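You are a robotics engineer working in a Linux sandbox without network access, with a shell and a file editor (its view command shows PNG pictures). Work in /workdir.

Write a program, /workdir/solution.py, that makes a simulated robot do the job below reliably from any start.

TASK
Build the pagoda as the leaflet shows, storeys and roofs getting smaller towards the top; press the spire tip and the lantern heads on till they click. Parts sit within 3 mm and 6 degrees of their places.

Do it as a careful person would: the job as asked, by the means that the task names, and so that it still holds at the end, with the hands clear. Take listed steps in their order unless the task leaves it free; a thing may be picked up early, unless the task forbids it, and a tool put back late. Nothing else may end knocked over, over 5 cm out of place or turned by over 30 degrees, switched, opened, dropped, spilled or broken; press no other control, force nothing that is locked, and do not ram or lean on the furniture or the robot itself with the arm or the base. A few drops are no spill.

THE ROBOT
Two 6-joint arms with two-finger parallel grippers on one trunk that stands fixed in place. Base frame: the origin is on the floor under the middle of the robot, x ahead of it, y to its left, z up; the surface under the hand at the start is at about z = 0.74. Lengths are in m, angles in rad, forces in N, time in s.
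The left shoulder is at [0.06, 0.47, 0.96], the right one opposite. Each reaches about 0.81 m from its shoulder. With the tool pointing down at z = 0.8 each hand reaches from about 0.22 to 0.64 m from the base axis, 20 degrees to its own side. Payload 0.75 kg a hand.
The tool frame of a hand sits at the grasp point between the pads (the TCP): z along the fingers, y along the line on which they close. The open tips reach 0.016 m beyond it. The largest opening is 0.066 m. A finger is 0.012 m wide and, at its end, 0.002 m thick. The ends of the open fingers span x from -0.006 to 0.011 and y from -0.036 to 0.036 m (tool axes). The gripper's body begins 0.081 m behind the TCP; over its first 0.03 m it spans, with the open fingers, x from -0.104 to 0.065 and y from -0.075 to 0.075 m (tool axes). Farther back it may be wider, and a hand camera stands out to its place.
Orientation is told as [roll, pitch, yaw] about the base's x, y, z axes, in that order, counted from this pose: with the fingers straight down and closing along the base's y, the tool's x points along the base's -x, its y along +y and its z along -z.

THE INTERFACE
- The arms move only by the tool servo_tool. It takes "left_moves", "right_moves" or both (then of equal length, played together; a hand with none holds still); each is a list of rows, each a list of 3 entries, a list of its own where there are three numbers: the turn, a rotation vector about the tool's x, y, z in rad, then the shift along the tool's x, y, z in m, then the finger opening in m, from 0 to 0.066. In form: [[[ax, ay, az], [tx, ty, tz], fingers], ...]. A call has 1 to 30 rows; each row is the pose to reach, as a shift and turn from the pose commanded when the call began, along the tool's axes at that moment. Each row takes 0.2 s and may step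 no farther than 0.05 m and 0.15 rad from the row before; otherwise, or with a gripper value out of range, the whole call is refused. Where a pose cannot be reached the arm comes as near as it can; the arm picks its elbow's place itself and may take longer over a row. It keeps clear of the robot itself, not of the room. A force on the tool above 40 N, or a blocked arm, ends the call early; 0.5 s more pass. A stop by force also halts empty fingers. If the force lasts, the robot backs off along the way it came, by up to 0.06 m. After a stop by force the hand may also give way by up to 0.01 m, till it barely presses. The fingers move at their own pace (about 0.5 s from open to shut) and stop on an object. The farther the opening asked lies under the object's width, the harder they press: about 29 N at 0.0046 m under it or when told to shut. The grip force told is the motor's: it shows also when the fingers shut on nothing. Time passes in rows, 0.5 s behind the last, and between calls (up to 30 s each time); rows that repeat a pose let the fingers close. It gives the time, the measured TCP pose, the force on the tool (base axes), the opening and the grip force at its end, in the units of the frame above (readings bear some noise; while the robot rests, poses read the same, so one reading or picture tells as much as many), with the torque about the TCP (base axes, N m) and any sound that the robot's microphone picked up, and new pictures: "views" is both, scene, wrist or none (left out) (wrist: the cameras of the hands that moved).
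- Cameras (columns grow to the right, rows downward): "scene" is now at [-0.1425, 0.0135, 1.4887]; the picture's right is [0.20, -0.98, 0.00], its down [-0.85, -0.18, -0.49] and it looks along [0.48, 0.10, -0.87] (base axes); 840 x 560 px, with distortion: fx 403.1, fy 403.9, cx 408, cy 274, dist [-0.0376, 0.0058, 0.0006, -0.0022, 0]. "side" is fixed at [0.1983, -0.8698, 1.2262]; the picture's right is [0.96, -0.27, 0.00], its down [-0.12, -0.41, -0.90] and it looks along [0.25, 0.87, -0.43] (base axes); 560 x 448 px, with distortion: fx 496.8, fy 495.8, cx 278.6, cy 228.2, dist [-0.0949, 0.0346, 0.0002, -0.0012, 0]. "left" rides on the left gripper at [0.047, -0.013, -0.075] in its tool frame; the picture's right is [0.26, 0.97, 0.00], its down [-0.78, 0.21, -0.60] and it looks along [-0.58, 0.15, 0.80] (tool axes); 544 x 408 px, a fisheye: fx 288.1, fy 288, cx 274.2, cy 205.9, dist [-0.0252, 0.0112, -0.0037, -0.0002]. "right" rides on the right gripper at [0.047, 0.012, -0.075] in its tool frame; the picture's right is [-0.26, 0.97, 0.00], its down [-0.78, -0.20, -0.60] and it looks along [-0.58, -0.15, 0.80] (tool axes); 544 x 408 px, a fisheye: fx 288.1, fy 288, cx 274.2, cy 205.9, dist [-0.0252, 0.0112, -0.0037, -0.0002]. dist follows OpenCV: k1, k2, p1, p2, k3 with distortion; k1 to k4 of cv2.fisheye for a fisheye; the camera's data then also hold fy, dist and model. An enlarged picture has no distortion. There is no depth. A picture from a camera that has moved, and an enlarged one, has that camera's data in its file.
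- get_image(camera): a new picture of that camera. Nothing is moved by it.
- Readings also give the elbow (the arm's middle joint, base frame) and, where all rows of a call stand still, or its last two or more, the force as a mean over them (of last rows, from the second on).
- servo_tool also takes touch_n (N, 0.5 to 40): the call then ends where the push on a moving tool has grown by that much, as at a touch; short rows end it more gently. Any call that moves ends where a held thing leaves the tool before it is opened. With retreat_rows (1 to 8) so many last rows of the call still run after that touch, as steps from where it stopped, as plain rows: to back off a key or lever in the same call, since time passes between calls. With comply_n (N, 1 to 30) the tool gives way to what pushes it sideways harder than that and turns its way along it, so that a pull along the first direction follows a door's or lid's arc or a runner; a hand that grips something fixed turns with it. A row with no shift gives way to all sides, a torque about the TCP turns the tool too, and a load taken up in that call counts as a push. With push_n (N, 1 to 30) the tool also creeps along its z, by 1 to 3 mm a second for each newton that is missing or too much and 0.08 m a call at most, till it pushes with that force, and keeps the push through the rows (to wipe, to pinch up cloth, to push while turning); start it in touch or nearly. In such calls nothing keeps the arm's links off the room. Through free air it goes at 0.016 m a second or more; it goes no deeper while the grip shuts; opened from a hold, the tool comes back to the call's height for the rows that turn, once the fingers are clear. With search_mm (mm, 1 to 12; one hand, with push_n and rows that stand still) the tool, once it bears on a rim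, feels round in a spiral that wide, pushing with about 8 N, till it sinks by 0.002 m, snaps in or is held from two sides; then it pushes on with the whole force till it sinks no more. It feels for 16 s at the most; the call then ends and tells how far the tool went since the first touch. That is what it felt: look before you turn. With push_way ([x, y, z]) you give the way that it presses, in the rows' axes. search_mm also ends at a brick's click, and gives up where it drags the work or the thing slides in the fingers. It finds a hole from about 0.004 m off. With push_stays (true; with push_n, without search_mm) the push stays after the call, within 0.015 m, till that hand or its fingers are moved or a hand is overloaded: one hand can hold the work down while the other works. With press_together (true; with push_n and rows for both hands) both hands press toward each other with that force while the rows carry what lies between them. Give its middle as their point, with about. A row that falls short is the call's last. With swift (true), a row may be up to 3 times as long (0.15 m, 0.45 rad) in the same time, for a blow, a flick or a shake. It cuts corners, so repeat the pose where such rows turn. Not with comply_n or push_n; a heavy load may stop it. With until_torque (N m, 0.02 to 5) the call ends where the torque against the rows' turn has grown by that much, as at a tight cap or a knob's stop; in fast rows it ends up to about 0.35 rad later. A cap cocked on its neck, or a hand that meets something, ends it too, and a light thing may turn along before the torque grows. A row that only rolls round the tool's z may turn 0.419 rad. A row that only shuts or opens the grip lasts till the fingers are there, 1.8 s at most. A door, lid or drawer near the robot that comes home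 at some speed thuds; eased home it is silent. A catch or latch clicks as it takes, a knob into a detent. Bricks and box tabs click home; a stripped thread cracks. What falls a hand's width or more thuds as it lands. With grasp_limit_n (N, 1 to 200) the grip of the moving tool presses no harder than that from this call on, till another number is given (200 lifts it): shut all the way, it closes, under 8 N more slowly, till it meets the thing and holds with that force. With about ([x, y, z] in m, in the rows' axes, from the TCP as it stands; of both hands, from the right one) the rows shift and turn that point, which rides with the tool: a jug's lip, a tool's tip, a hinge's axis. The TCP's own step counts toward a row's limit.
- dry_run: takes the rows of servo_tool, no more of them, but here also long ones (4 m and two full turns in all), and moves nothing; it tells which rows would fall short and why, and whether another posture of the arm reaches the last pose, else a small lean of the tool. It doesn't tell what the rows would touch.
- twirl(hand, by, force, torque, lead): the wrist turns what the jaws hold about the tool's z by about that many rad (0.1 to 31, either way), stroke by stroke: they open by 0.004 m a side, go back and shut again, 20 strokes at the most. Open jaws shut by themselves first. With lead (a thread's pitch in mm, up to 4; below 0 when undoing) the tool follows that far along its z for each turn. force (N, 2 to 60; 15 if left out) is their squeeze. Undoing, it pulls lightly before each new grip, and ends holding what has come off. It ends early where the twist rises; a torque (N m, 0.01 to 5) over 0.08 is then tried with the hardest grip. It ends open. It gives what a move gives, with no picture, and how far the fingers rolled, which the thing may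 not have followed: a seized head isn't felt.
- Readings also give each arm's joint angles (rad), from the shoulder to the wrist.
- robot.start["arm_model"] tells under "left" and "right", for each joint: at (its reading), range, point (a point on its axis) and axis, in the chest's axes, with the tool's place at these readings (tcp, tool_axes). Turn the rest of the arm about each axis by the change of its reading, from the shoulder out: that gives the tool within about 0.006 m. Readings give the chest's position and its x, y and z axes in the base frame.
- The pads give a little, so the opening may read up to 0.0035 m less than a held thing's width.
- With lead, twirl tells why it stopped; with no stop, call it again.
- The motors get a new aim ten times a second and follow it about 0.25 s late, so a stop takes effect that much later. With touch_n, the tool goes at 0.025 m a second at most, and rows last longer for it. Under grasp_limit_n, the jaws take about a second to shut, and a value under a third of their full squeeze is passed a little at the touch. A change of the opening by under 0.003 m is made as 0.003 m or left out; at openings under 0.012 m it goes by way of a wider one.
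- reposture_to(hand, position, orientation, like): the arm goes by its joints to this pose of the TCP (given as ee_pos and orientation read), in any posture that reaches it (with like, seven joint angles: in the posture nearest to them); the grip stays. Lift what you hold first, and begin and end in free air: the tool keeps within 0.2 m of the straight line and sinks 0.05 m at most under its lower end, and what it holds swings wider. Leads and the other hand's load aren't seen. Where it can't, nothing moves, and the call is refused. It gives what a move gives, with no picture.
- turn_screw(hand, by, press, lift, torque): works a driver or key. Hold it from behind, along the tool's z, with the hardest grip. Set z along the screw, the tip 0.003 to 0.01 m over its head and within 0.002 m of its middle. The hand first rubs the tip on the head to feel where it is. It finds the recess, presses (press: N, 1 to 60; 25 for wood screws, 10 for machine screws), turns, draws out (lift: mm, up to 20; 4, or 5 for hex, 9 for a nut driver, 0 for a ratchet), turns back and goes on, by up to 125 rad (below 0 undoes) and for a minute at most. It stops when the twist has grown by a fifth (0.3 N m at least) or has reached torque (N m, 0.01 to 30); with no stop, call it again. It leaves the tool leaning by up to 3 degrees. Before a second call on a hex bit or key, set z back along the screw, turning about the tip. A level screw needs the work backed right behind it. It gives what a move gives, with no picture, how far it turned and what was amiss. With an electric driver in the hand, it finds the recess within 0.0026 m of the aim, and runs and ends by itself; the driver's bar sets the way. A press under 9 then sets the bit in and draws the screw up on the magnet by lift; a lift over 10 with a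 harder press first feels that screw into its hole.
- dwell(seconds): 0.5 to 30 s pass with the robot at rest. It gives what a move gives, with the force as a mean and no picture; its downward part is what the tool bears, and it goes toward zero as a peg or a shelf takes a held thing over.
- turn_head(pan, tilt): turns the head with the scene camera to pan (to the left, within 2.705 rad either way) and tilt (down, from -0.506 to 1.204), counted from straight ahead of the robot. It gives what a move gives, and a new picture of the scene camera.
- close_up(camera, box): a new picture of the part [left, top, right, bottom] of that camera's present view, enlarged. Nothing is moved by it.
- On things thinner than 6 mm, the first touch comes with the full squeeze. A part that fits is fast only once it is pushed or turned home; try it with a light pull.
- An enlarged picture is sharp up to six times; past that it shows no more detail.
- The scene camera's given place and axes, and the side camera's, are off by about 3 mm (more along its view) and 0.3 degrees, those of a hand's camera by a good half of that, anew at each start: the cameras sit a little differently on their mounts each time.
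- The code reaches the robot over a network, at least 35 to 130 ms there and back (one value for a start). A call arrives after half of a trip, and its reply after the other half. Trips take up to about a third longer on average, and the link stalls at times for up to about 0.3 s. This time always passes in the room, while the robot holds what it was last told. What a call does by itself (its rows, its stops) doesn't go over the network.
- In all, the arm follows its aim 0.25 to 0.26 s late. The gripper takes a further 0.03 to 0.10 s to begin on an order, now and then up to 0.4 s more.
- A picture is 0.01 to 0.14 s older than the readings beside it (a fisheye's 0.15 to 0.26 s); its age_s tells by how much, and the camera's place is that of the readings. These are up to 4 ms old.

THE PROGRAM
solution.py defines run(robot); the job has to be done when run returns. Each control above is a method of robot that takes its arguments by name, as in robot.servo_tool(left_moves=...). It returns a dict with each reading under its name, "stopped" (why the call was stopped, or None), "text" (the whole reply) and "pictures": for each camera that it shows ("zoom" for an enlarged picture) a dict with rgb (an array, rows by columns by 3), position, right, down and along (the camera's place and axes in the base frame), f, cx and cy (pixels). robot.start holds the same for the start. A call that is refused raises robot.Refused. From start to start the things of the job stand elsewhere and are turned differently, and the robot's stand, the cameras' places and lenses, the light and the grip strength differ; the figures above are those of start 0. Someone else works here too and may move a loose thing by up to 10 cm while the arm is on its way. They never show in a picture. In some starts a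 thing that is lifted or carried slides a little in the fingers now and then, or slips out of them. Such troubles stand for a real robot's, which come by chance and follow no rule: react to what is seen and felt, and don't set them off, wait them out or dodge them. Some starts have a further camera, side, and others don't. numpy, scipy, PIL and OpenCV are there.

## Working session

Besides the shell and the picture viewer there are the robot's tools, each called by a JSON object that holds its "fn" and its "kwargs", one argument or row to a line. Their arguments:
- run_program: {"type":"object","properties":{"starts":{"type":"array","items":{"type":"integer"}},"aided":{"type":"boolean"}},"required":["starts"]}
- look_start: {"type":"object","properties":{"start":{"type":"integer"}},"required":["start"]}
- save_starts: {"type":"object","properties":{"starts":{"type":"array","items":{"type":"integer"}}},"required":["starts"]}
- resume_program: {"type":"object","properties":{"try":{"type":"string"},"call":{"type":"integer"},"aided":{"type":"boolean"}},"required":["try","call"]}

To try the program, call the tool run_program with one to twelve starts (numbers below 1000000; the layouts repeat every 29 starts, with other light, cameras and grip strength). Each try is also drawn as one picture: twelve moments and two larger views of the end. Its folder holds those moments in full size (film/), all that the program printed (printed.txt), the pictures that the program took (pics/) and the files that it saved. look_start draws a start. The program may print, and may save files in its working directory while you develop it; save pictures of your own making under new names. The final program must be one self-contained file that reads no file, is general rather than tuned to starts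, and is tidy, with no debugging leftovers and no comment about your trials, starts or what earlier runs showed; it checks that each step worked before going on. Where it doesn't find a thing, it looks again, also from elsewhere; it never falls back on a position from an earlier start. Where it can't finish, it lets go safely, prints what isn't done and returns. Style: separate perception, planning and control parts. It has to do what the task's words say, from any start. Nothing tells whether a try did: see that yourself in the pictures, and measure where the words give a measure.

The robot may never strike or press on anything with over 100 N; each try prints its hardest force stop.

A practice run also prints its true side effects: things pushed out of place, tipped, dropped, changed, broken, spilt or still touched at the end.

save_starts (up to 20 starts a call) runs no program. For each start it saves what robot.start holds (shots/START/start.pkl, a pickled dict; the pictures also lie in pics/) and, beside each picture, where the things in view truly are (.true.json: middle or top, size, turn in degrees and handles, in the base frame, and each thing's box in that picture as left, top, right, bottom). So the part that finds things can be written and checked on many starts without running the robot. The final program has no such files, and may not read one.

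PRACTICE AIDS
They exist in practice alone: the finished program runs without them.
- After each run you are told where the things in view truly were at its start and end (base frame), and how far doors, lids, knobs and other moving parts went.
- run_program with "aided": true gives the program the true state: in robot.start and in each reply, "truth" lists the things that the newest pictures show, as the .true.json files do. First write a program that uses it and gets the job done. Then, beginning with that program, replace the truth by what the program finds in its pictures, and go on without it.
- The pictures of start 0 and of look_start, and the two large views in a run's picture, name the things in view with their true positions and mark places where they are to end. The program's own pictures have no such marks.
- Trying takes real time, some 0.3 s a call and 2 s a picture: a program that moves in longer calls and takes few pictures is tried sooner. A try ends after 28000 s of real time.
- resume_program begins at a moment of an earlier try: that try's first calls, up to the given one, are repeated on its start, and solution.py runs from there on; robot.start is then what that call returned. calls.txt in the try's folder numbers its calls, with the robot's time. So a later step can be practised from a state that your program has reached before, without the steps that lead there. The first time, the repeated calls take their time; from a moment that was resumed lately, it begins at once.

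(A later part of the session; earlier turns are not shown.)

View /workdir/pics/x.png

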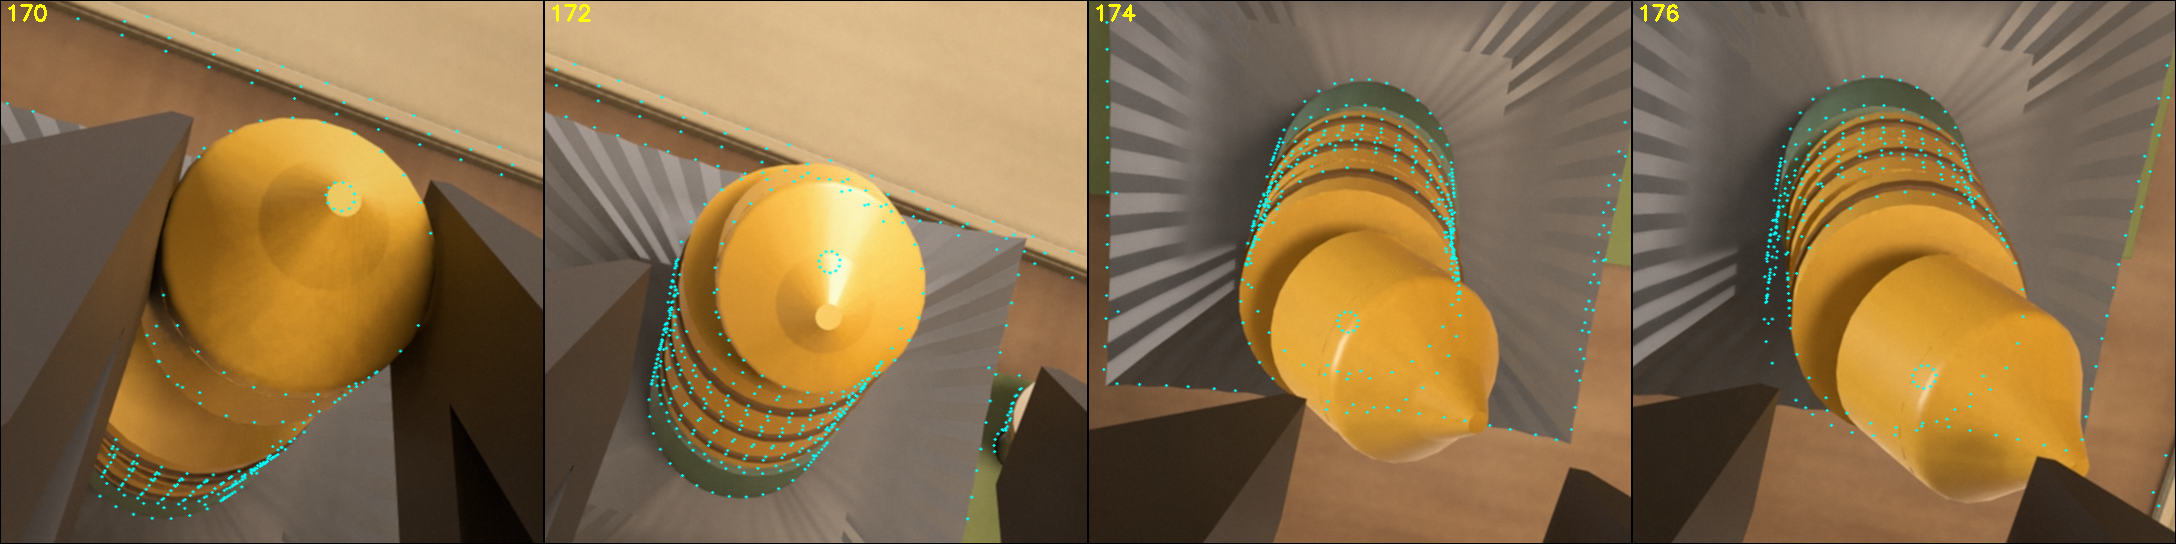

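```bash
cd /workdir; wc -l src/*.py; cat src/s0_geometry.py src/s1_models.py
```

```text
   119 src/s0_geometry.py
   305 src/s1_models.py
   304 src/s2_perception.py
   449 src/s3_world.py
   393 src/s4_planning.py
   237 src/s5_control.py
   397 src/s6_job.py
  2204 total
"""Builds the model pagoda with two arms, guided by the head camera and the hand cameras.

The file has six parts: geometry, models of the kit and the robot, perception, planning, control, the job.
Lengths are in metres, except in the models, which are drawn in millimetres.
"""
import contextlib
import itertools
from collections import Counter
from dataclasses import dataclass, field

import cv2
import numpy as np
from scipy.spatial import ConvexHull
from scipy.spatial.transform import Rotation

# ======================================================================================================
# Geometry
# ======================================================================================================

MM = 1e-3
DEG = np.pi / 180
UP = np.array([0.0, 0.0, 1.0])
SIDES = ("left", "right")
SHOULDER = {"left": np.array([0.06, 0.47, 0.96]), "right": np.array([0.06, -0.47, 0.96])}
UPPER_ARM, FOREARM, HAND, CRANK = 0.30594, 0.3, 0.1997, 0.1974
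JOINT_LOW = np.array([-3.05, -1.815, 0.035, -3.05, -1.83, -3.05])
JOINT_HIGH = np.array([3.05, 1.222, 3.107, 3.05, 2.2, 3.05])
TOOL_DOWN = np.diag([-1.0, 1.0, -1.0, 1.0])
norm = np.linalg.norm


def shift(x=0.0, y=0.0, z=0.0):
    pose = np.eye(4)
    pose[:3, 3] = x, y, z
    return pose


def spin(axis, angle):
    """Rotation about axis 0, 1 or 2; an array of angles gives an array of poses."""
    pose = np.zeros(np.shape(angle) + (4, 4)) + np.eye(4)
    i, j = (axis + 1) % 3, (axis + 2) % 3
    pose[..., i, i] = pose[..., j, j] = np.cos(angle)
    pose[..., j, i], pose[..., i, j] = np.sin(angle), -np.sin(angle)
    return pose


def invert(pose):
    return np.linalg.inv(pose)


def apply(pose, points):
    return points @ np.swapaxes(pose[..., :3, :3], -1, -2) + pose[..., None, :3, 3]


def spot(pose, point):
    return pose[..., :3, :3] @ point + pose[..., :3, 3]


def twist(step):
    """The pose for a shift and a rotation vector."""
    pose = shift(*step[:3])
    pose[:3, :3] = cv2.Rodrigues(np.array(step[3:], float))[0]
    return pose


def untwist(pose):
    return np.r_[pose[:3, 3], Rotation.from_matrix(pose[:3, :3]).as_rotvec()]


def adjoint(pose):
    """Carries small steps from the axes of a pose to the axes it is given in."""
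    carry = np.zeros((6, 6))
    carry[:3, :3] = carry[3:, 3:] = pose[:3, :3]
    carry[:3, 3:] = np.cross(pose[:3, 3], pose[:3, :3], axisb=0, axisc=0)
    return carry


def spread(x, y, z, roll, pitch, yaw):
    """Covariance of a pose from standard deviations in millimetres and degrees."""
    return np.diag(np.r_[np.array([x, y, z]) * MM, np.array([roll, pitch, yaw]) * DEG] ** 2)


def links(side, q):
    """The frames behind the six joints, and the tool's."""
    waist = shift(*SHOULDER[side]) @ spin(2, q[..., 0])
    upper = waist @ spin(1, q[..., 1] + CRANK)
    elbow = upper @ shift(z=UPPER_ARM) @ spin(1, q[..., 2] - CRANK)
    roll = elbow @ spin(2, q[..., 3])
    pitch = roll @ shift(z=FOREARM) @ spin(1, q[..., 4])
    wrist = pitch @ spin(2, q[..., 5])
    return waist, upper, elbow, roll, pitch, wrist, wrist @ shift(z=HAND)


def forward(side, q):
    return links(side, q)[-1]


def inverse(side, tool):
    """Joint angles for tool poses, with elbow up and wrist bent forwards; the arm stretches if it must."""
    wrist = tool[..., :3, 3] - HAND * tool[..., :3, 2] - SHOULDER[side]
    cosine = ((wrist ** 2).sum(-1) - UPPER_ARM ** 2 - FOREARM ** 2) / (2 * UPPER_ARM * FOREARM)
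    bend = np.arccos(np.clip(cosine, -1, 1))
    waist = np.arctan2(wrist[..., 1], wrist[..., 0])
    lean = (np.arctan2(norm(wrist[..., :2], axis=-1), wrist[..., 2])
            - np.arctan2(FOREARM * np.sin(bend), UPPER_ARM + FOREARM * np.cos(bend)))
    rest = spin(1, -lean - bend) @ spin(2, -waist) @ tool
    return np.stack([waist, lean - CRANK, bend + CRANK, np.arctan2(rest[..., 1, 2], rest[..., 0, 2]),
                     np.arccos(np.clip(rest[..., 2, 2], -1, 1)),
                     np.arctan2(rest[..., 2, 1], -rest[..., 2, 0])], -1)


def arm_jacobian(side, q, point=None):
    """Motion of a point on the tool (the TCP if none is given) per joint, in the base's axes."""
    *frames, tool = links(side, q)
    axes = np.array([frame[:3, k] for frame, k in zip(frames, (2, 1, 1, 2, 1, 2))])
    levers = (tool[:3, 3] if point is None else point) - np.array([frame[:3, 3] for frame in frames])
    return np.hstack([np.cross(axes, levers), axes]).T


# ======================================================================================================
# Models of the kit and the robot (drawn in millimetres)
# ======================================================================================================

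def rectangle(width, depth, z, y=0.0, x=0.0):
    return np.array([[x + a * width / 2, y + b * depth / 2, z] for a, b in ((-1, -1), (1, -1), (1, 1), (-1, 1))])


class Shape:
    """A rigid thing: samples of its edges, cones that give outlines, and convex solids that fill it."""

    def __init__(self):
        self.points, self.tangents, self.corners = np.zeros((3, 0, 3))
        self.cones, self.solids, self.pieces = [], [], []

    def _add(self, points, tangents):
        self.points = np.vstack([self.points, points * MM])
        self.tangents = np.vstack([self.tangents, np.broadcast_to(tangents, points.shape)])

    def line(self, a, b, count=None):
        a, b = np.array(a, float), np.array(b, float)
        count = count or int(np.clip(1.3 * np.sqrt(norm(b - a)), 2, 24))
        share = 0.05 + 0.9 * (np.arange(count)[:, None] + 0.5) / count
        self._add(a + share * (b - a), (b - a) / norm(b - a))

    def loop(self, corners):
        for a, b in zip(corners, np.roll(corners, -1, 0)):
            self.line(a, b)

    def circle(self, radius, z, x=0.0, y=0.0):
        angle = np.linspace(0, 2 * np.pi, int(10 + 2 * radius), endpoint=False)
        cos, sin = np.cos(angle), np.sin(angle)
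        self._add(np.c_[x + radius * cos, y + radius * sin, z + 0 * cos], np.c_[-sin, cos, 0 * cos])
        return self

    def solid(self, *corners):
        corners = np.vstack(corners) * MM
        self.solids.append(np.unique(ConvexHull(corners).equations.round(7), axis=0))
        self.pieces.append(corners)
        self.corners = np.vstack(self.pieces)
        return self

    def block(self, low, high):
        self.loop(low)
        self.loop(high)
        for a, b in zip(low, high):
            self.line(a, b)
        return self.solid(low, high)

    def lathe(self, *profile, rims=None, x=0.0, y=0.0):
        """A turned body from (radius, height) pairs; rims lists the pairs that are sharp edges."""
        angle = np.arange(16) * np.pi / 8
        for index, (radius, z) in enumerate(profile):
            if rims is None or index in rims:
                self.circle(radius, z, x, y)
        for low, high in zip(profile, profile[1:]):
            self.cones.append(np.r_[low, high, x, y] * MM)
            self.solid(*[np.c_[x + 0.99 * r * np.cos(angle), y + 0.99 * r * np.sin(angle), z + 0 * angle]
                         for r, z in (low, high)])
        return self

    def peg(self, z, y=0.0):
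        low, neck, top = (rectangle(w, w, z + h, y) for w, h in ((23.7, 0), (23.7, 7.5), (21.3, 10)))
        self.block(low, neck).loop(top)
        return self.solid(neck, top)

    @property
    def centre(self):
        return (self.corners.min(0) + self.corners.max(0)) / 2

    @property
    def radius(self):
        return norm(self.corners - self.centre, axis=1).max()

    def outline(self, eye):
        """Edge samples and their directions, with the outlines of round faces as seen from the eye."""
        points, tangents = [self.points], [self.tangents]
        for r0, z0, r1, z1, x, y in self.cones:
            cosine = (r0 + (r1 - r0) / (z1 - z0) * (eye[2] - z0)) / (norm(eye[:2] - [x, y]) + 1e-9)
            count = int(2 + (z1 - z0) / 0.0025)
            share = (np.arange(count)[:, None] + 0.5) / count
            for sign in (-1, 1) if abs(cosine) < 1 else ():
                angle = np.arctan2(eye[1] - y, eye[0] - x) + sign * np.arccos(cosine)
                a, b = (np.array([x + r * np.cos(angle), y + r * np.sin(angle), z]) for r, z in ((r0, z0), (r1, z1)))
                points.append(a + share * (b - a))
                tangents.append(np.tile((b - a) / norm(b - a), (count, 1)))
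        return np.vstack(points), np.vstack(tangents)

    def hides(self, eye, points, grow=-0.1 * MM):
        """Which points lie behind this shape, seen from the eye."""
        hidden = np.zeros(len(points), bool)
        for planes in self.solids:
            near = planes[:, :3] @ eye + planes[:, 3] - grow
            far = points @ planes[:, :3].T + planes[:, 3] - grow
            crossing = near / (near - far + 1e-12)
            enter = np.where(near > 0, np.where(far > 0, 2, crossing), 0).max(1)
            leave = np.where((near <= 0) & (far > 0), crossing, 1).min(1)
            hidden |= enter < leave
        return hidden

    def distance(self, points):
        """A lower bound on the distance of points from this shape; below zero inside it."""
        return np.min([(points @ planes[:, :3].T + planes[:, 3]).max(-1) for planes in self.solids], 0)


def base_shape():
    shape = Shape().block(rectangle(166, 176, 4), rectangle(166, 176, 14))
    shape.solid(rectangle(170, 180, 0), rectangle(170, 180, 4)).loop(rectangle(170, 180, 4))
    shape.block(rectangle(84, 84, 14, 25), rectangle(84, 84, 30, 25)).peg(30, 25)
    shape.loop(rectangle(32.8, 24.8, 14, -30.5))
    for x in (-62, 62):
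        shape.circle(6.4, 14, x, -68)
    return shape


def stairs_shape():
    shape = Shape()
    shape.loop(rectangle(32, 24, 0))
    for sign in (-1, 1):
        top = np.array([[16, -12, 21], [16, 12, 31], [12, 12, 31], [12, -12, 21]]) * [sign, 1, 1]
        shape.solid(top, top * [1, 1, 0]).loop(top)
        for corner in top[:2]:
            shape.line(corner, corner * [1, 1, 0])
    for step in range(4):
        y, z = 6 * step - 12, 14 + 4 * step
        shape.line([-12, y, z], [12, y, z])
        shape.line([-12, y + 6, z], [12, y + 6, z])
        shape.solid(*[rectangle(24, 12 - y, height, (12 + y) / 2) for height in (0, z)])
    return shape


def storey_shape(width):
    shape = Shape().block(rectangle(width, width, 0), rectangle(width, width, 24))
    for z in (0, 24):
        shape.loop(rectangle(24.7, 24.7, z))
    for quarter in spin(2, np.arange(4) * np.pi / 2):
        for a, b in ((0.19, 0.43), (-0.19, -0.43)):
            window = [[x * width, -width / 2, z] for x, z in ((a, 3.3), (b, 3.3), (b, 19.3), (a, 19.3))]
            for corner, following in zip(window, np.roll(window, -1, 0)):
                shape.line(spot(quarter, corner), spot(quarter, following), 3)
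    return shape


def roof_shape(width, top):
    shape, along = Shape(), np.linspace(-1, 1, 11)
    eave = np.c_[along * width / 2, np.full(11, -width / 2), 12 + 4.2 * abs(along) ** 3]
    for edge in apply(spin(2, np.arange(4) * np.pi / 2), eave):
        for a, b in zip(edge, edge[1:]):
            shape.line(a, b, 2)
    shape.solid(rectangle(width - 1, width - 1, 8), rectangle(width - 1, width - 1, 11.5), rectangle(23, 23, 21.5))
    shape.solid(rectangle(23.7, 23.7, 0), rectangle(23.7, 23.7, 8))
    if top:
        shape.lathe((11.9, 22), (11.9, 38)).circle(4.3, 38)
        return shape
    return shape.peg(22)


def tray_shape(length, width, holders=()):
    shape = Shape().solid(rectangle(length, width, 0), rectangle(length, width, 6))
    for inset, z in ((0, 0), (0, 9.6), (7, 9.6), (7, 6)):
        shape.loop(rectangle(length - inset, width - inset, z))
    for sign in (-1, 1):
        shape.solid(*[rectangle(length, 3.5, z, y=sign * (width - 3.5) / 2) for z in (6, 9.6)])
        shape.solid(*[rectangle(3.5, width, z, x=sign * (length - 3.5) / 2) for z in (6, 9.6)])
    for x, y, radius, bore, top in holders:
        shape.lathe((radius, 6), (radius, top), x=x, y=y).circle(bore, top, x, y)
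    return shape


def leaflet_shape():
    shape = Shape()
    face = np.array([[x, y, z] for x, z, side in ((-74, 3, 1), (74, 260, -1)) for y in (-210 * side, 210 * side)])
    shape.loop(face)
    return shape.solid(face, face * [1, 1, 0])


def finger_point(sign, opening, x, z, outward=0.0):
    return [x, sign * (opening / MM / 2 - 0.16 + 0.096 * (16 - z) + outward), z]


def hand_shape(opening):
    """The gripper in the tool's axes. Only the fingers have edges: they calibrate the hand camera."""
    shape = Shape()
    for sign in (-1, 1):
        toe, heel, back, front, toe_out, heel_out, back_out, front_out, eye, eye_back, eye_front = (
            finger_point(sign, opening, *where) for where in (
                (9.1, 15.5), (-0.8, 15.5), (-24, -50), (20, -40), (9.1, 15.5, 1.6), (-0.8, 15.5, 1.6),
                (-24, -50, 22), (20, -40, 20.7), (2.55, -3.6), (-15.8, -55), (13.1, -42)))
        for a, b in ((toe, heel), (heel, back), (toe, front), (toe_out, front_out), (eye, eye_back),
                     (eye, eye_front)):
            shape.line(a, b)
        shape.solid(toe, heel, back, front, toe_out, heel_out, back_out, front_out)
        shape.solid(*[finger_point(sign, opening, x, z, outward) for outward in (0, 22) for x, z in (
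            (20, -41), (29, -50), (30, -58), (22, -82), (-18, -82), (-26, -55))])
    shape.solid(rectangle(60, 150, -82), rectangle(70, 150, -115))
    shape.solid(rectangle(50, 46, -83, x=-80), rectangle(90, 46, -150, x=-60))
    return shape.solid(rectangle(60, 50, -115), rectangle(60, 50, -220))


def hand_probes(opening):
    """Balls (x, y, z, radius) that cover the gripper, with a safety margin that grows away from the tips."""
    balls = []
    for sign, z in itertools.product((-1, 1), (15.5, 11, 6, 0, -8, -18, -30, -42, -55, -70)):
        rise = 15.5 - max(z, -50)
        for x in np.linspace(-0.8 - 0.355 * rise, 9.1 + 0.2 * rise + 7 * (z < -45), 3):
            balls += [finger_point(sign, opening, x, z, outward) + [0.05 * rise]
                      for outward in (0, min(1.6 + 0.35 * rise, 22))]
    balls += [[x, y, -98, 22] for x in (-17, 17) for y in (-60, -30, 0, 30, 60)]
    balls += [[53, y, -83, 19] for y in (-10, 10)] + [[-80, 0, -108, 36], [-55, 0, -128, 32]]
    balls += [[0, 0, z, 42] for z in (-135, -170, -205)]
    return np.array(balls) * MM


def grips(heights, depth, quarter=0):
    """Tool poses on a part: all leans about the closing line, camera to either side, at several heights."""
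    return np.array([spin(2, quarter * np.pi / 2) @ shift(z=height * MM) @ spin(1, lean * DEG) @ TOOL_DOWN
                     @ shift(-3.6 * MM, 0, (depth - 15.5) * MM)
                     for height in heights for lean in range(-165, 181, 15)])


def resting(shape, *attitudes):
    """Poses in which the shape lies on the plane z = 0, with its centre over the origin."""
    return [shift(*-spot(pose, shape.centre)[:2], -apply(pose, shape.corners)[:, 2].min()) @ pose
            for pose in attitudes]


@dataclass(eq=False)
class Kind:
    """A type of thing. Its first `usual` rests are those it is normally found in; it is pressed on at `knob`.

    It may be off level by about `wobble` degrees on the floor, and by `play` degrees in its seat.
    A `reversible` thing has the same shape at both ends.
    """
    shape: Shape
    colours: tuple
    folds: int = 1
    width: float = 0.0
    grips: np.ndarray = None
    attitudes: tuple = (np.eye(4),)
    usual: int = 1
    wobble: float = 0.2
    play: float = 0.4
    knob: float = 0.0
    reversible: bool = False
    rests: list = field(init=False)
    turns: np.ndarray = field(init=False)

    def __post_init__(self):
        self.rests = resting(self.shape, *self.attitudes)
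        self.turns = spin(2, np.arange(self.folds) * 2 * np.pi / self.folds)

    def headings(self, rest):
        """The turns about the upright, in even steps, that make a difference to a thing in this rest."""
        return spin(2, np.arange(ROUND // self.folds if abs(rest[2, 2]) > 0.99 else ROUND) * 2 * np.pi / ROUND)

    def tumbles(self, steepest=180):
        """Attitudes in even steps, up to a tilt, that make a difference to this thing."""
        return np.array([spin(2, way) @ spin(1, tilt) @ spin(2, turn - way)
                         for tilt in np.arange(0, min(steepest, 90 if self.reversible else 180) + 1, 18) * DEG
                         for way in np.linspace(0, 2 * np.pi, int(1.5 + 19 * np.sin(tilt)), endpoint=False)
                         for turn in np.arange(0, 359 / self.folds, 22.5) * DEG])

    def about_middle(self, slide, turn):
        """Covariance of a thing that may be shifted, and turned about its middle, in any direction."""
        carry = adjoint(shift(*self.shape.centre))
        return carry @ spread(slide, slide, slide, turn, turn, turn) @ carry.T

    def looseness(self, rest, slide):
        """Covariance of a thing at rest whose place along the floor is known to so many millimetres."""
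        carry = adjoint(invert(rest))
        return carry @ spread(slide, slide, 0.2 + 0.7 * self.wobble, self.wobble, self.wobble, 5) @ carry.T


ROUND = 24
HOLDERS = ((-115, -35, 12, 6.8, 15), (-115, 20, 12, 6.8, 15), (30, -90, 10, 4.9, 20))
UPRIGHT, LYING, UPSIDE_DOWN = spin(1, np.array([0, 90, 180]) * DEG)
KINDS = {
    "base": Kind(base_shape(), ("grass", "stone")),
    "leaflet": Kind(leaflet_shape(), ("paper",)),
    "roof tray": Kind(tray_shape(340, 270), ("tray",), 2),
    "parts tray": Kind(tray_shape(320, 260, HOLDERS), ("tray",)),
    "stairs": Kind(stairs_shape(), ("stone",), 1, 0.032,
                   np.vstack([grips((19, 21), 3.5, 1), grips((19, 21), 3.5, 3)])),
    "post": Kind(Shape().lathe((6, 0), (6, 30)).lathe((3.5, 30), (3.5, 37.2), (2.5, 39), rims=(0, 2)),
                 ("stone",), ROUND, 0.012, np.vstack([grips((24,), 5), grips((23,), 2.5)]), (UPRIGHT, LYING),
                 play=2.2),
    "head": Kind(Shape().lathe((10.5, 0), (10.5, 10.7), rims=(0,)).circle(10.77, 4.9).circle(10.77, 9)
                 .lathe((12.7, 10.7), (12.7, 11.9), (2.9, 19), (2, 23)), ("stone", "gold"), ROUND, 0.025,
                 grips((8, 10, 12), 5), (UPRIGHT, spin(1, 78 * DEG), spin(1, 134 * DEG)), knob=19),
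    "spire": Kind(Shape().lathe((2.8, 0), (3.95, 1.8), (3.95, 60.2), (2.8, 62), rims=(0, 3)), ("gold",), ROUND,
                  0.0079, np.vstack([grips((28, 50), 6), grips((36,), 2.5)]), (UPRIGHT, LYING), wobble=1.5,
                  play=1.4, reversible=True),
    "ring": Kind(Shape().lathe((11.4, 0), (11.4, 12)).circle(4.4, 0).circle(4.4, 12).circle(11.4, 5).circle(11.4, 7),
                 ("gold",), ROUND, 0.0228, grips((6.3, 8, 9.5), 3.5), (UPRIGHT, LYING), reversible=True),
    "tip": Kind(Shape().lathe((8.9, 0), (8.9, 13.3), (3.4, 20.5), (0.8, 26.7), rims=(0, 1, 3)).circle(4, 0),
                ("gold",), ROUND, 0.0178, grips((8, 10), 4), (LYING, UPRIGHT, spin(1, 125 * DEG)), 3,
                wobble=0.8, knob=20.5),
}
for level in range(5):
    KINDS[f"storey {level + 1}"] = Kind(storey_shape(56 - 5 * level), ("red",), 4, (56 - 5 * level) * MM,
                                        grips((13,), 6), (UPRIGHT, LYING, UPSIDE_DOWN), reversible=True)
    KINDS[f"roof {level + 1}"] = Kind(roof_shape(112 - 10 * level, level == 4), ("slate",), 4, 0.0237,
                                      grips((31.5,), 6) if level == 4 else grips((27.5, 29, 30.5), 3.5), wobble=2.5)
```

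```bash
cd /workdir; cat src/s2_perception.py
```

```text
# ======================================================================================================
# Perception
# ======================================================================================================

TABLE = 0.74
# Hues as (log red/green, log green/blue) against the base's stone platform, with their tolerances.
HUES = {"stone": (0, -0.01, 0.07, 0.06), "grass": (-0.11, 0.29, 0.07, 0.09), "tray": (0.04, 0.10, 0.06, 0.05),
        "slate": (-0.04, -0.10, 0.08, 0.09), "red": (1.0, 0.55, 0.28, 0.35), "gold": (0.18, 0.8, 0.17, 0.3),
        "paper": (0, -0.05, 0.08, 0.08), "wood": (0.175, 0.172, 0.06, 0.06)}


def given_pose(picture):
    u, _, v = np.linalg.svd(np.stack([picture["right"], picture["down"], picture["along"]], 1))
    pose = shift(*picture["position"])
    pose[:3, :3] = u @ v
    return pose


def mosaic(tiles):
    """Joins enlarged pictures of one camera into one picture."""
    f = np.mean([tile["f"] for tile in tiles])
    starts = np.array([[-tile["cx"], -tile["cy"]] for tile in tiles]) * [[f / tile["f"]] for tile in tiles]
    ends = starts + [np.array(tile["rgb"].shape[1::-1]) * f / tile["f"] for tile in tiles]
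    origin, size = starts.min(0), tuple(int(n) for n in ends.max(0) - starts.min(0))
    total, weight = np.zeros(size[::-1] + (3,), np.float32), np.zeros(size[::-1], np.float32)
    for tile, start in zip(tiles, starts):
        warp = np.c_[np.eye(2) * f / tile["f"], start - origin]
        fade = np.outer(*[np.minimum(np.arange(n), np.arange(n)[::-1]) for n in tile["rgb"].shape[:2]])
        total += cv2.warpAffine((tile["rgb"] * fade[..., None]).astype(np.float32), warp, size)
        weight += cv2.warpAffine(fade.astype(np.float32), warp, size)
    return dict(tiles[0], rgb=total / (weight[..., None] + 1e-3), f=f, fy=f, cx=-origin[0], cy=-origin[1])


def lookup(image, pixels):
    pixels = pixels.astype(np.float32)
    return cv2.remap(image, pixels[..., 0], pixels[..., 1], cv2.INTER_LINEAR, borderMode=cv2.BORDER_REPLICATE)


class View:
    """A picture with its lens. All poses that meet a view are given in its camera's axes."""

    def __init__(self, camera, picture):
        self.camera, self.rgb = camera, picture["rgb"].astype(np.float32)
        self.focal = np.array([picture["f"], picture.get("fy", picture["f"])])
        self.middle = np.array([picture["cx"], picture["cy"]])
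        self.dist, self.fisheye = picture.get("dist"), picture.get("model") == "fisheye"
        self.size = np.array(self.rgb.shape[1::-1])
        self.image = cv2.GaussianBlur(np.sqrt(self.rgb + 10), (0, 0), 0.7)
        self.glare = (cv2.GaussianBlur(self.rgb.min(2), (0, 0), 2) > 240).astype(np.uint8)
        self._grain = {}

    def pixels(self, points):
        flat, depth, k = points[..., :2], np.maximum(points[..., 2:], 1e-4), self.dist
        if self.fisheye:
            off = norm(flat, axis=-1, keepdims=True) + 1e-12
            angle = np.arctan2(off, depth)
            flat = flat / off * angle * np.polyval([k[3], k[2], k[1], k[0], 1], angle ** 2)
        else:
            flat = flat / depth
            if k is not None:
                r2, skew = (flat ** 2).sum(-1, keepdims=True), np.array([k[3], k[2]])
                flat = flat * (np.polyval([k[4], k[1], k[0], 1], r2) + 2 * (flat @ skew)[..., None]) + r2 * skew
        return self.middle + self.focal * flat

    def shows(self, points, border=5):
        pixels = self.pixels(points)
        return ((pixels > border) & (pixels < self.size - border)).all(-1) & (
            points[..., 2] > 0.55 * norm(points, axis=-1))

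    def grain(self, blur):
        """Edge direction as a doubled angle, scaled by how distinct the edge is, and blurred."""
        level = int(np.clip(round(np.log2(blur + 1e-9)), 0, 4))
        if not self._grain:
            gx, gy = cv2.Sobel(self.image, -1, 1, 0) / 8, cv2.Sobel(self.image, -1, 0, 1) / 8
            xx, yy, xy = ((a * b) @ np.ones(3, np.float32) for a, b in ((gx, gx), (gy, gy), (gx, gy)))
            self._grain[0] = np.dstack([xx - yy, 2 * xy]) / (xx + yy + 0.15 ** 2)[..., None]
        if level not in self._grain:
            self._grain[level] = cv2.GaussianBlur(self._grain[0], (0, 0), 0.7 * 2 ** level)
        return self._grain[level]

    def hues(self):
        return -np.diff(np.log(cv2.GaussianBlur(self.rgb, (0, 0), 1.0) + 4), axis=2)


class Outline:
    """The visible edge samples of a shape at a pose: their pixels, normals, and motion per step of the pose."""

    def __init__(self, view, shape, pose, screens):
        eye = invert(pose)[:3, 3]
        points, tangents = shape.outline(eye)
        keep = ~shape.hides(eye, points)
        self.total = keep.sum()
        seen = apply(pose, points)
        keep &= view.shows(seen) & (lookup(view.glare, view.pixels(seen)[None])[0] == 0)
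        for other, other_pose, grow in screens:
            there = invert(other_pose) @ pose
            keep[keep] = ~other.hides(spot(there, eye), apply(there, points[keep]), grow)
        keep &= norm(np.cross(seen, tangents @ pose[:3, :3].T), axis=1) > 0.15 * norm(seen, axis=1)
        self.points, seen = points[keep], seen[keep]
        self.pixels = view.pixels(seen)
        slide = np.stack([view.pixels(seen + pose[:3, k] * 1e-5) - self.pixels for k in range(3)], -1) / 1e-5
        self.motion = np.concatenate([slide, np.cross(self.points[:, None], slide)], -1)
        along = np.einsum("nij,nj->ni", slide, tangents[keep])
        self.normals = along[:, ::-1] * [-1, 1] / norm(along, axis=1, keepdims=True)
        self.scale = view.focal[0] / norm(seen, axis=1)

    def __len__(self):
        return len(self.points)

    def support(self, view, pixels, blur):
        """How well edges of the picture run through these places of the samples, from -1 to 1."""
        x, y = self.normals.T
        return (lookup(view.grain(blur), pixels) * np.c_[x * x - y * y, 2 * x * y].astype(np.float32)).sum(-1)

    def nearby_edges(self, view, reach):
        """Offsets along the normals and strengths of the four strongest edges near each sample."""
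        steps = np.arange(-reach - 1.5, reach + 1.6, 0.5)
        across = self.pixels[:, None] + steps[:, None] * self.normals[:, None]
        sideways = self.normals[:, None, ::-1] * [-1, 1]
        profile = sum(lookup(view.image, across + k * sideways) for k in (-2, -1, 0, 1, 2)) / 5
        slope = norm(profile[:, 4:] - profile[:, :-4], axis=2) / 2
        before, here, after = slope[:, :-2], slope[:, 1:-1], slope[:, 2:]
        strength = np.where((here > before) & (here >= after), here, 0)
        offset = steps[3:-3] + 0.25 * (before - after) / np.minimum(before - 2 * here + after, -1e-6)
        best = np.argsort(-strength, 1)[:, :4]
        return np.take_along_axis(offset, best, 1), np.take_along_axis(strength, best, 1)


@dataclass
class Match:
    pose: np.ndarray
    information: np.ndarray
    support: float
    visible: float
    count: int
    surprise: float


def guesses(view, shape, pose, cov, screens, keep, count=1500):
    """The most promising poses near a pose, each with its support and its accuracy in pixels."""
    outline = Outline(view, shape, pose, screens)
    if len(outline) < 10:
        return []
    draws = np.random.default_rng(0).standard_normal((count, 6)) * np.linspace(0, 1, count)[:, None] ** 0.15
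    steps = 1.3 * draws @ np.linalg.cholesky(cov + 1e-14 * np.eye(6)).T
    moved = (steps @ outline.motion.reshape(-1, 6).T).reshape(count, -1, 2)
    across = (moved * outline.normals).sum(-1)
    blur = max(1.0, 0.13 * across.std())
    scores = outline.support(view, outline.pixels + moved, blur).mean(1) - 0.002 * (draws ** 2).sum(1)
    found = []
    while len(found) < keep and scores.max() > -1:
        best = scores.argmax()
        found.append((scores[best], pose @ twist(steps[best]), blur))
        scores[((across - across[best]) ** 2).mean(1) < (2 * blur) ** 2] = -1
    return found


def refine(view, shape, pose, prior, cov, screens, blur):
    """Pulls the shape's edges onto those of the picture, from coarse to fine."""
    stiffness = np.linalg.inv(cov + 1e-14 * np.eye(6))
    for width in (2 * blur + 1, 1.2 * blur + 0.5, 0.6 * blur + 0.5, 0.2 * blur + 0.7, 0.7):
        outline = Outline(view, shape, pose, screens)
        if len(outline) < 10:
            return None
        width = np.maximum(width, 0.1 * MM * outline.scale)
        offset, strength = outline.nearby_edges(view, np.ceil(2.5 * width.max()))
        slope = np.einsum("ni,nij->nj", outline.normals, outline.motion)
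        error, step = untwist(invert(prior) @ pose), np.zeros(6)
        for _ in range(4):
            miss = offset - (slope @ step)[:, None]
            belief = strength ** 2 / (strength ** 2 + 0.06) * np.exp(-(miss / width[:, None]) ** 2 / 2)
            weight = belief / (belief.sum(1, keepdims=True) + 0.15) / (2 * width[:, None]) ** 2
            information = slope.T @ (slope * weight.sum(1, keepdims=True))
            step += np.linalg.solve(information + stiffness,
                                    slope.T @ (weight * miss).sum(1) - stiffness @ (error + step))
        pose = pose @ twist(step)
    support = outline.support(view, (outline.pixels + outline.motion @ step)[None], 1).mean()
    return Match(pose, information, support, len(outline) / outline.total, len(outline),
                 (error + step) @ stiffness @ (error + step))


def best_match(view, shape, prior, cov, screens, tries=4):
    matches = [refine(view, shape, pose, prior, cov, screens, blur)
               for _, pose, blur in guesses(view, shape, prior, cov, screens, tries)]
    return max(filter(None, matches), key=lambda match: match.support - 0.004 * match.surprise, default=None)


def upside_down(view, width, pose):
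    """Whether the door that a storey at this pose shows has its white lintel below."""
    face = max(pose @ spin(2, np.arange(4) * np.pi / 2), key=lambda each: each[:3, 1] @ each[:3, 3])
    door = np.array([[[x * width, -width / 2, z * MM] for x in (-0.05, 0, 0.05)] for z in range(3, 22)])
    light = lookup(view.rgb, view.pixels(apply(face, door)))[..., 1].mean(1)
    return light[-6:].max() < min(0.6 * light[:6].max(), 2.2 * np.median(light))


class Belief:
    """A Kalman filter over a tree of poses: arms, cameras and things, each given relative to its parent.

    The six states of an arm are the errors of its joint readings; all other nodes have a small step as state.
    """

    def __init__(self):
        self.parent, self.local, self.slot = {}, {}, {}
        self.readings, self.offsets = {}, {}
        self.cov = np.zeros((0, 0))

    def put(self, name, parent, local, cov):
        """Sets a node anew, independent of all others."""
        if name not in self.slot:
            self.slot[name] = slice(len(self.cov), len(self.cov) + 6)
            self.cov = np.pad(self.cov, (0, 6))
        self.parent[name], self.local[name], slot = parent, local, self.slot[name]
        self.cov[slot], self.cov[:, slot] = 0, 0
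        self.cov[slot, slot] = cov

    def saved(self):
        return dict(self.local), {side: offsets.copy() for side, offsets in self.offsets.items()}, self.cov.copy()

    def restore(self, saved):
        self.local, self.offsets, self.cov = saved

    def read_joints(self, side, q):
        self.readings[side] = q
        self.local[f"{side} arm"] = forward(side, q + self.offsets.setdefault(side, np.zeros(6)))

    def pose(self, name):
        return np.eye(4) if name is None else self.pose(self.parent[name]) @ self.local[name]

    def _jacobian(self, name):
        if name is None:
            return np.zeros((6, len(self.cov)))
        jacobian = adjoint(invert(self.local[name])) @ self._jacobian(self.parent[name])
        jacobian[:, self.slot[name]] = np.eye(6)
        if name.endswith(" arm"):
            side = name.split()[0]
            jacobian[:, self.slot[name]] = np.kron(np.eye(2), self.local[name][:3, :3].T) @ arm_jacobian(
                side, self.readings[side] + self.offsets[side])
        return jacobian

    def relative(self, origin, name):
        """The pose of one node in the axes of another, and how it depends on the states."""
        pose = invert(self.pose(origin)) @ self.pose(name)
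        return pose, self._jacobian(name) - adjoint(invert(pose)) @ self._jacobian(origin)

    def uncertainty(self, origin, name):
        jacobian = self.relative(origin, name)[1]
        return jacobian @ self.cov @ jacobian.T

    def loosen(self, name, cov):
        self.cov[self.slot[name], self.slot[name]] += cov

    def fade(self, name, share, cov):
        """Lets a node return towards the identity, and its covariance towards cov."""
        self.local[name] = twist(share * untwist(self.local[name]))
        self.cov[self.slot[name]] *= share
        self.cov[:, self.slot[name]] *= share
        self.loosen(name, (1 - share ** 2) * cov)

    def attach(self, name, parent):
        """Hands a node over to another parent without moving it."""
        self.local[name], jacobian = self.relative(parent, name)
        self.parent[name] = parent
        self.cov[self.slot[name]] = jacobian @ self.cov
        self.cov[:, self.slot[name]] = self.cov @ jacobian.T

    def absorb(self, jacobian, prior_cov, step, information):
        """Takes in a look at one relative pose, which moved it by step and added that information."""
        gain = self.cov @ jacobian.T @ np.linalg.inv(prior_cov)
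        learnt = prior_cov - np.linalg.inv(np.linalg.inv(prior_cov) + information)
        self.cov -= gain @ learnt @ gain.T
        self.cov = (self.cov + self.cov.T) / 2
        change = gain @ step
        for name, slot in self.slot.items():
            if name.endswith(" arm"):
                side = name.split()[0]
                self.offsets[side] += change[slot]
                self.read_joints(side, self.readings[side])
            else:
                self.local[name] = self.local[name] @ twist(change[slot])

    def constrain(self, origin, name, pose, cov):
        """Takes in that a node is at this pose relative to another, within cov."""
        now, jacobian = self.relative(origin, name)
        prior_cov = jacobian @ self.cov @ jacobian.T + 1e-12 * np.eye(6)
        step = prior_cov @ np.linalg.solve(prior_cov + cov, untwist(invert(now) @ pose))
        self.absorb(jacobian, prior_cov, step, np.linalg.inv(cov))


def peaks(places, scores, spacing, count):
    """The best places, no two of them nearer than a spacing."""
    found = []
    while len(scores) and len(found) < count:
        found.append(places[scores.argmax()])
        apart = norm(places - found[-1], axis=1) > spacing
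        places, scores = places[apart], scores[apart]
    return found


def likeness(hues, colours, leeway):
    """For each pixel, how much it looks like one of these materials."""
    return np.max([np.exp(-(((hues - HUES[name][:2]) / HUES[name][2:] / leeway) ** 2).sum(-1) / 2)
                   for name in colours], 0)
```

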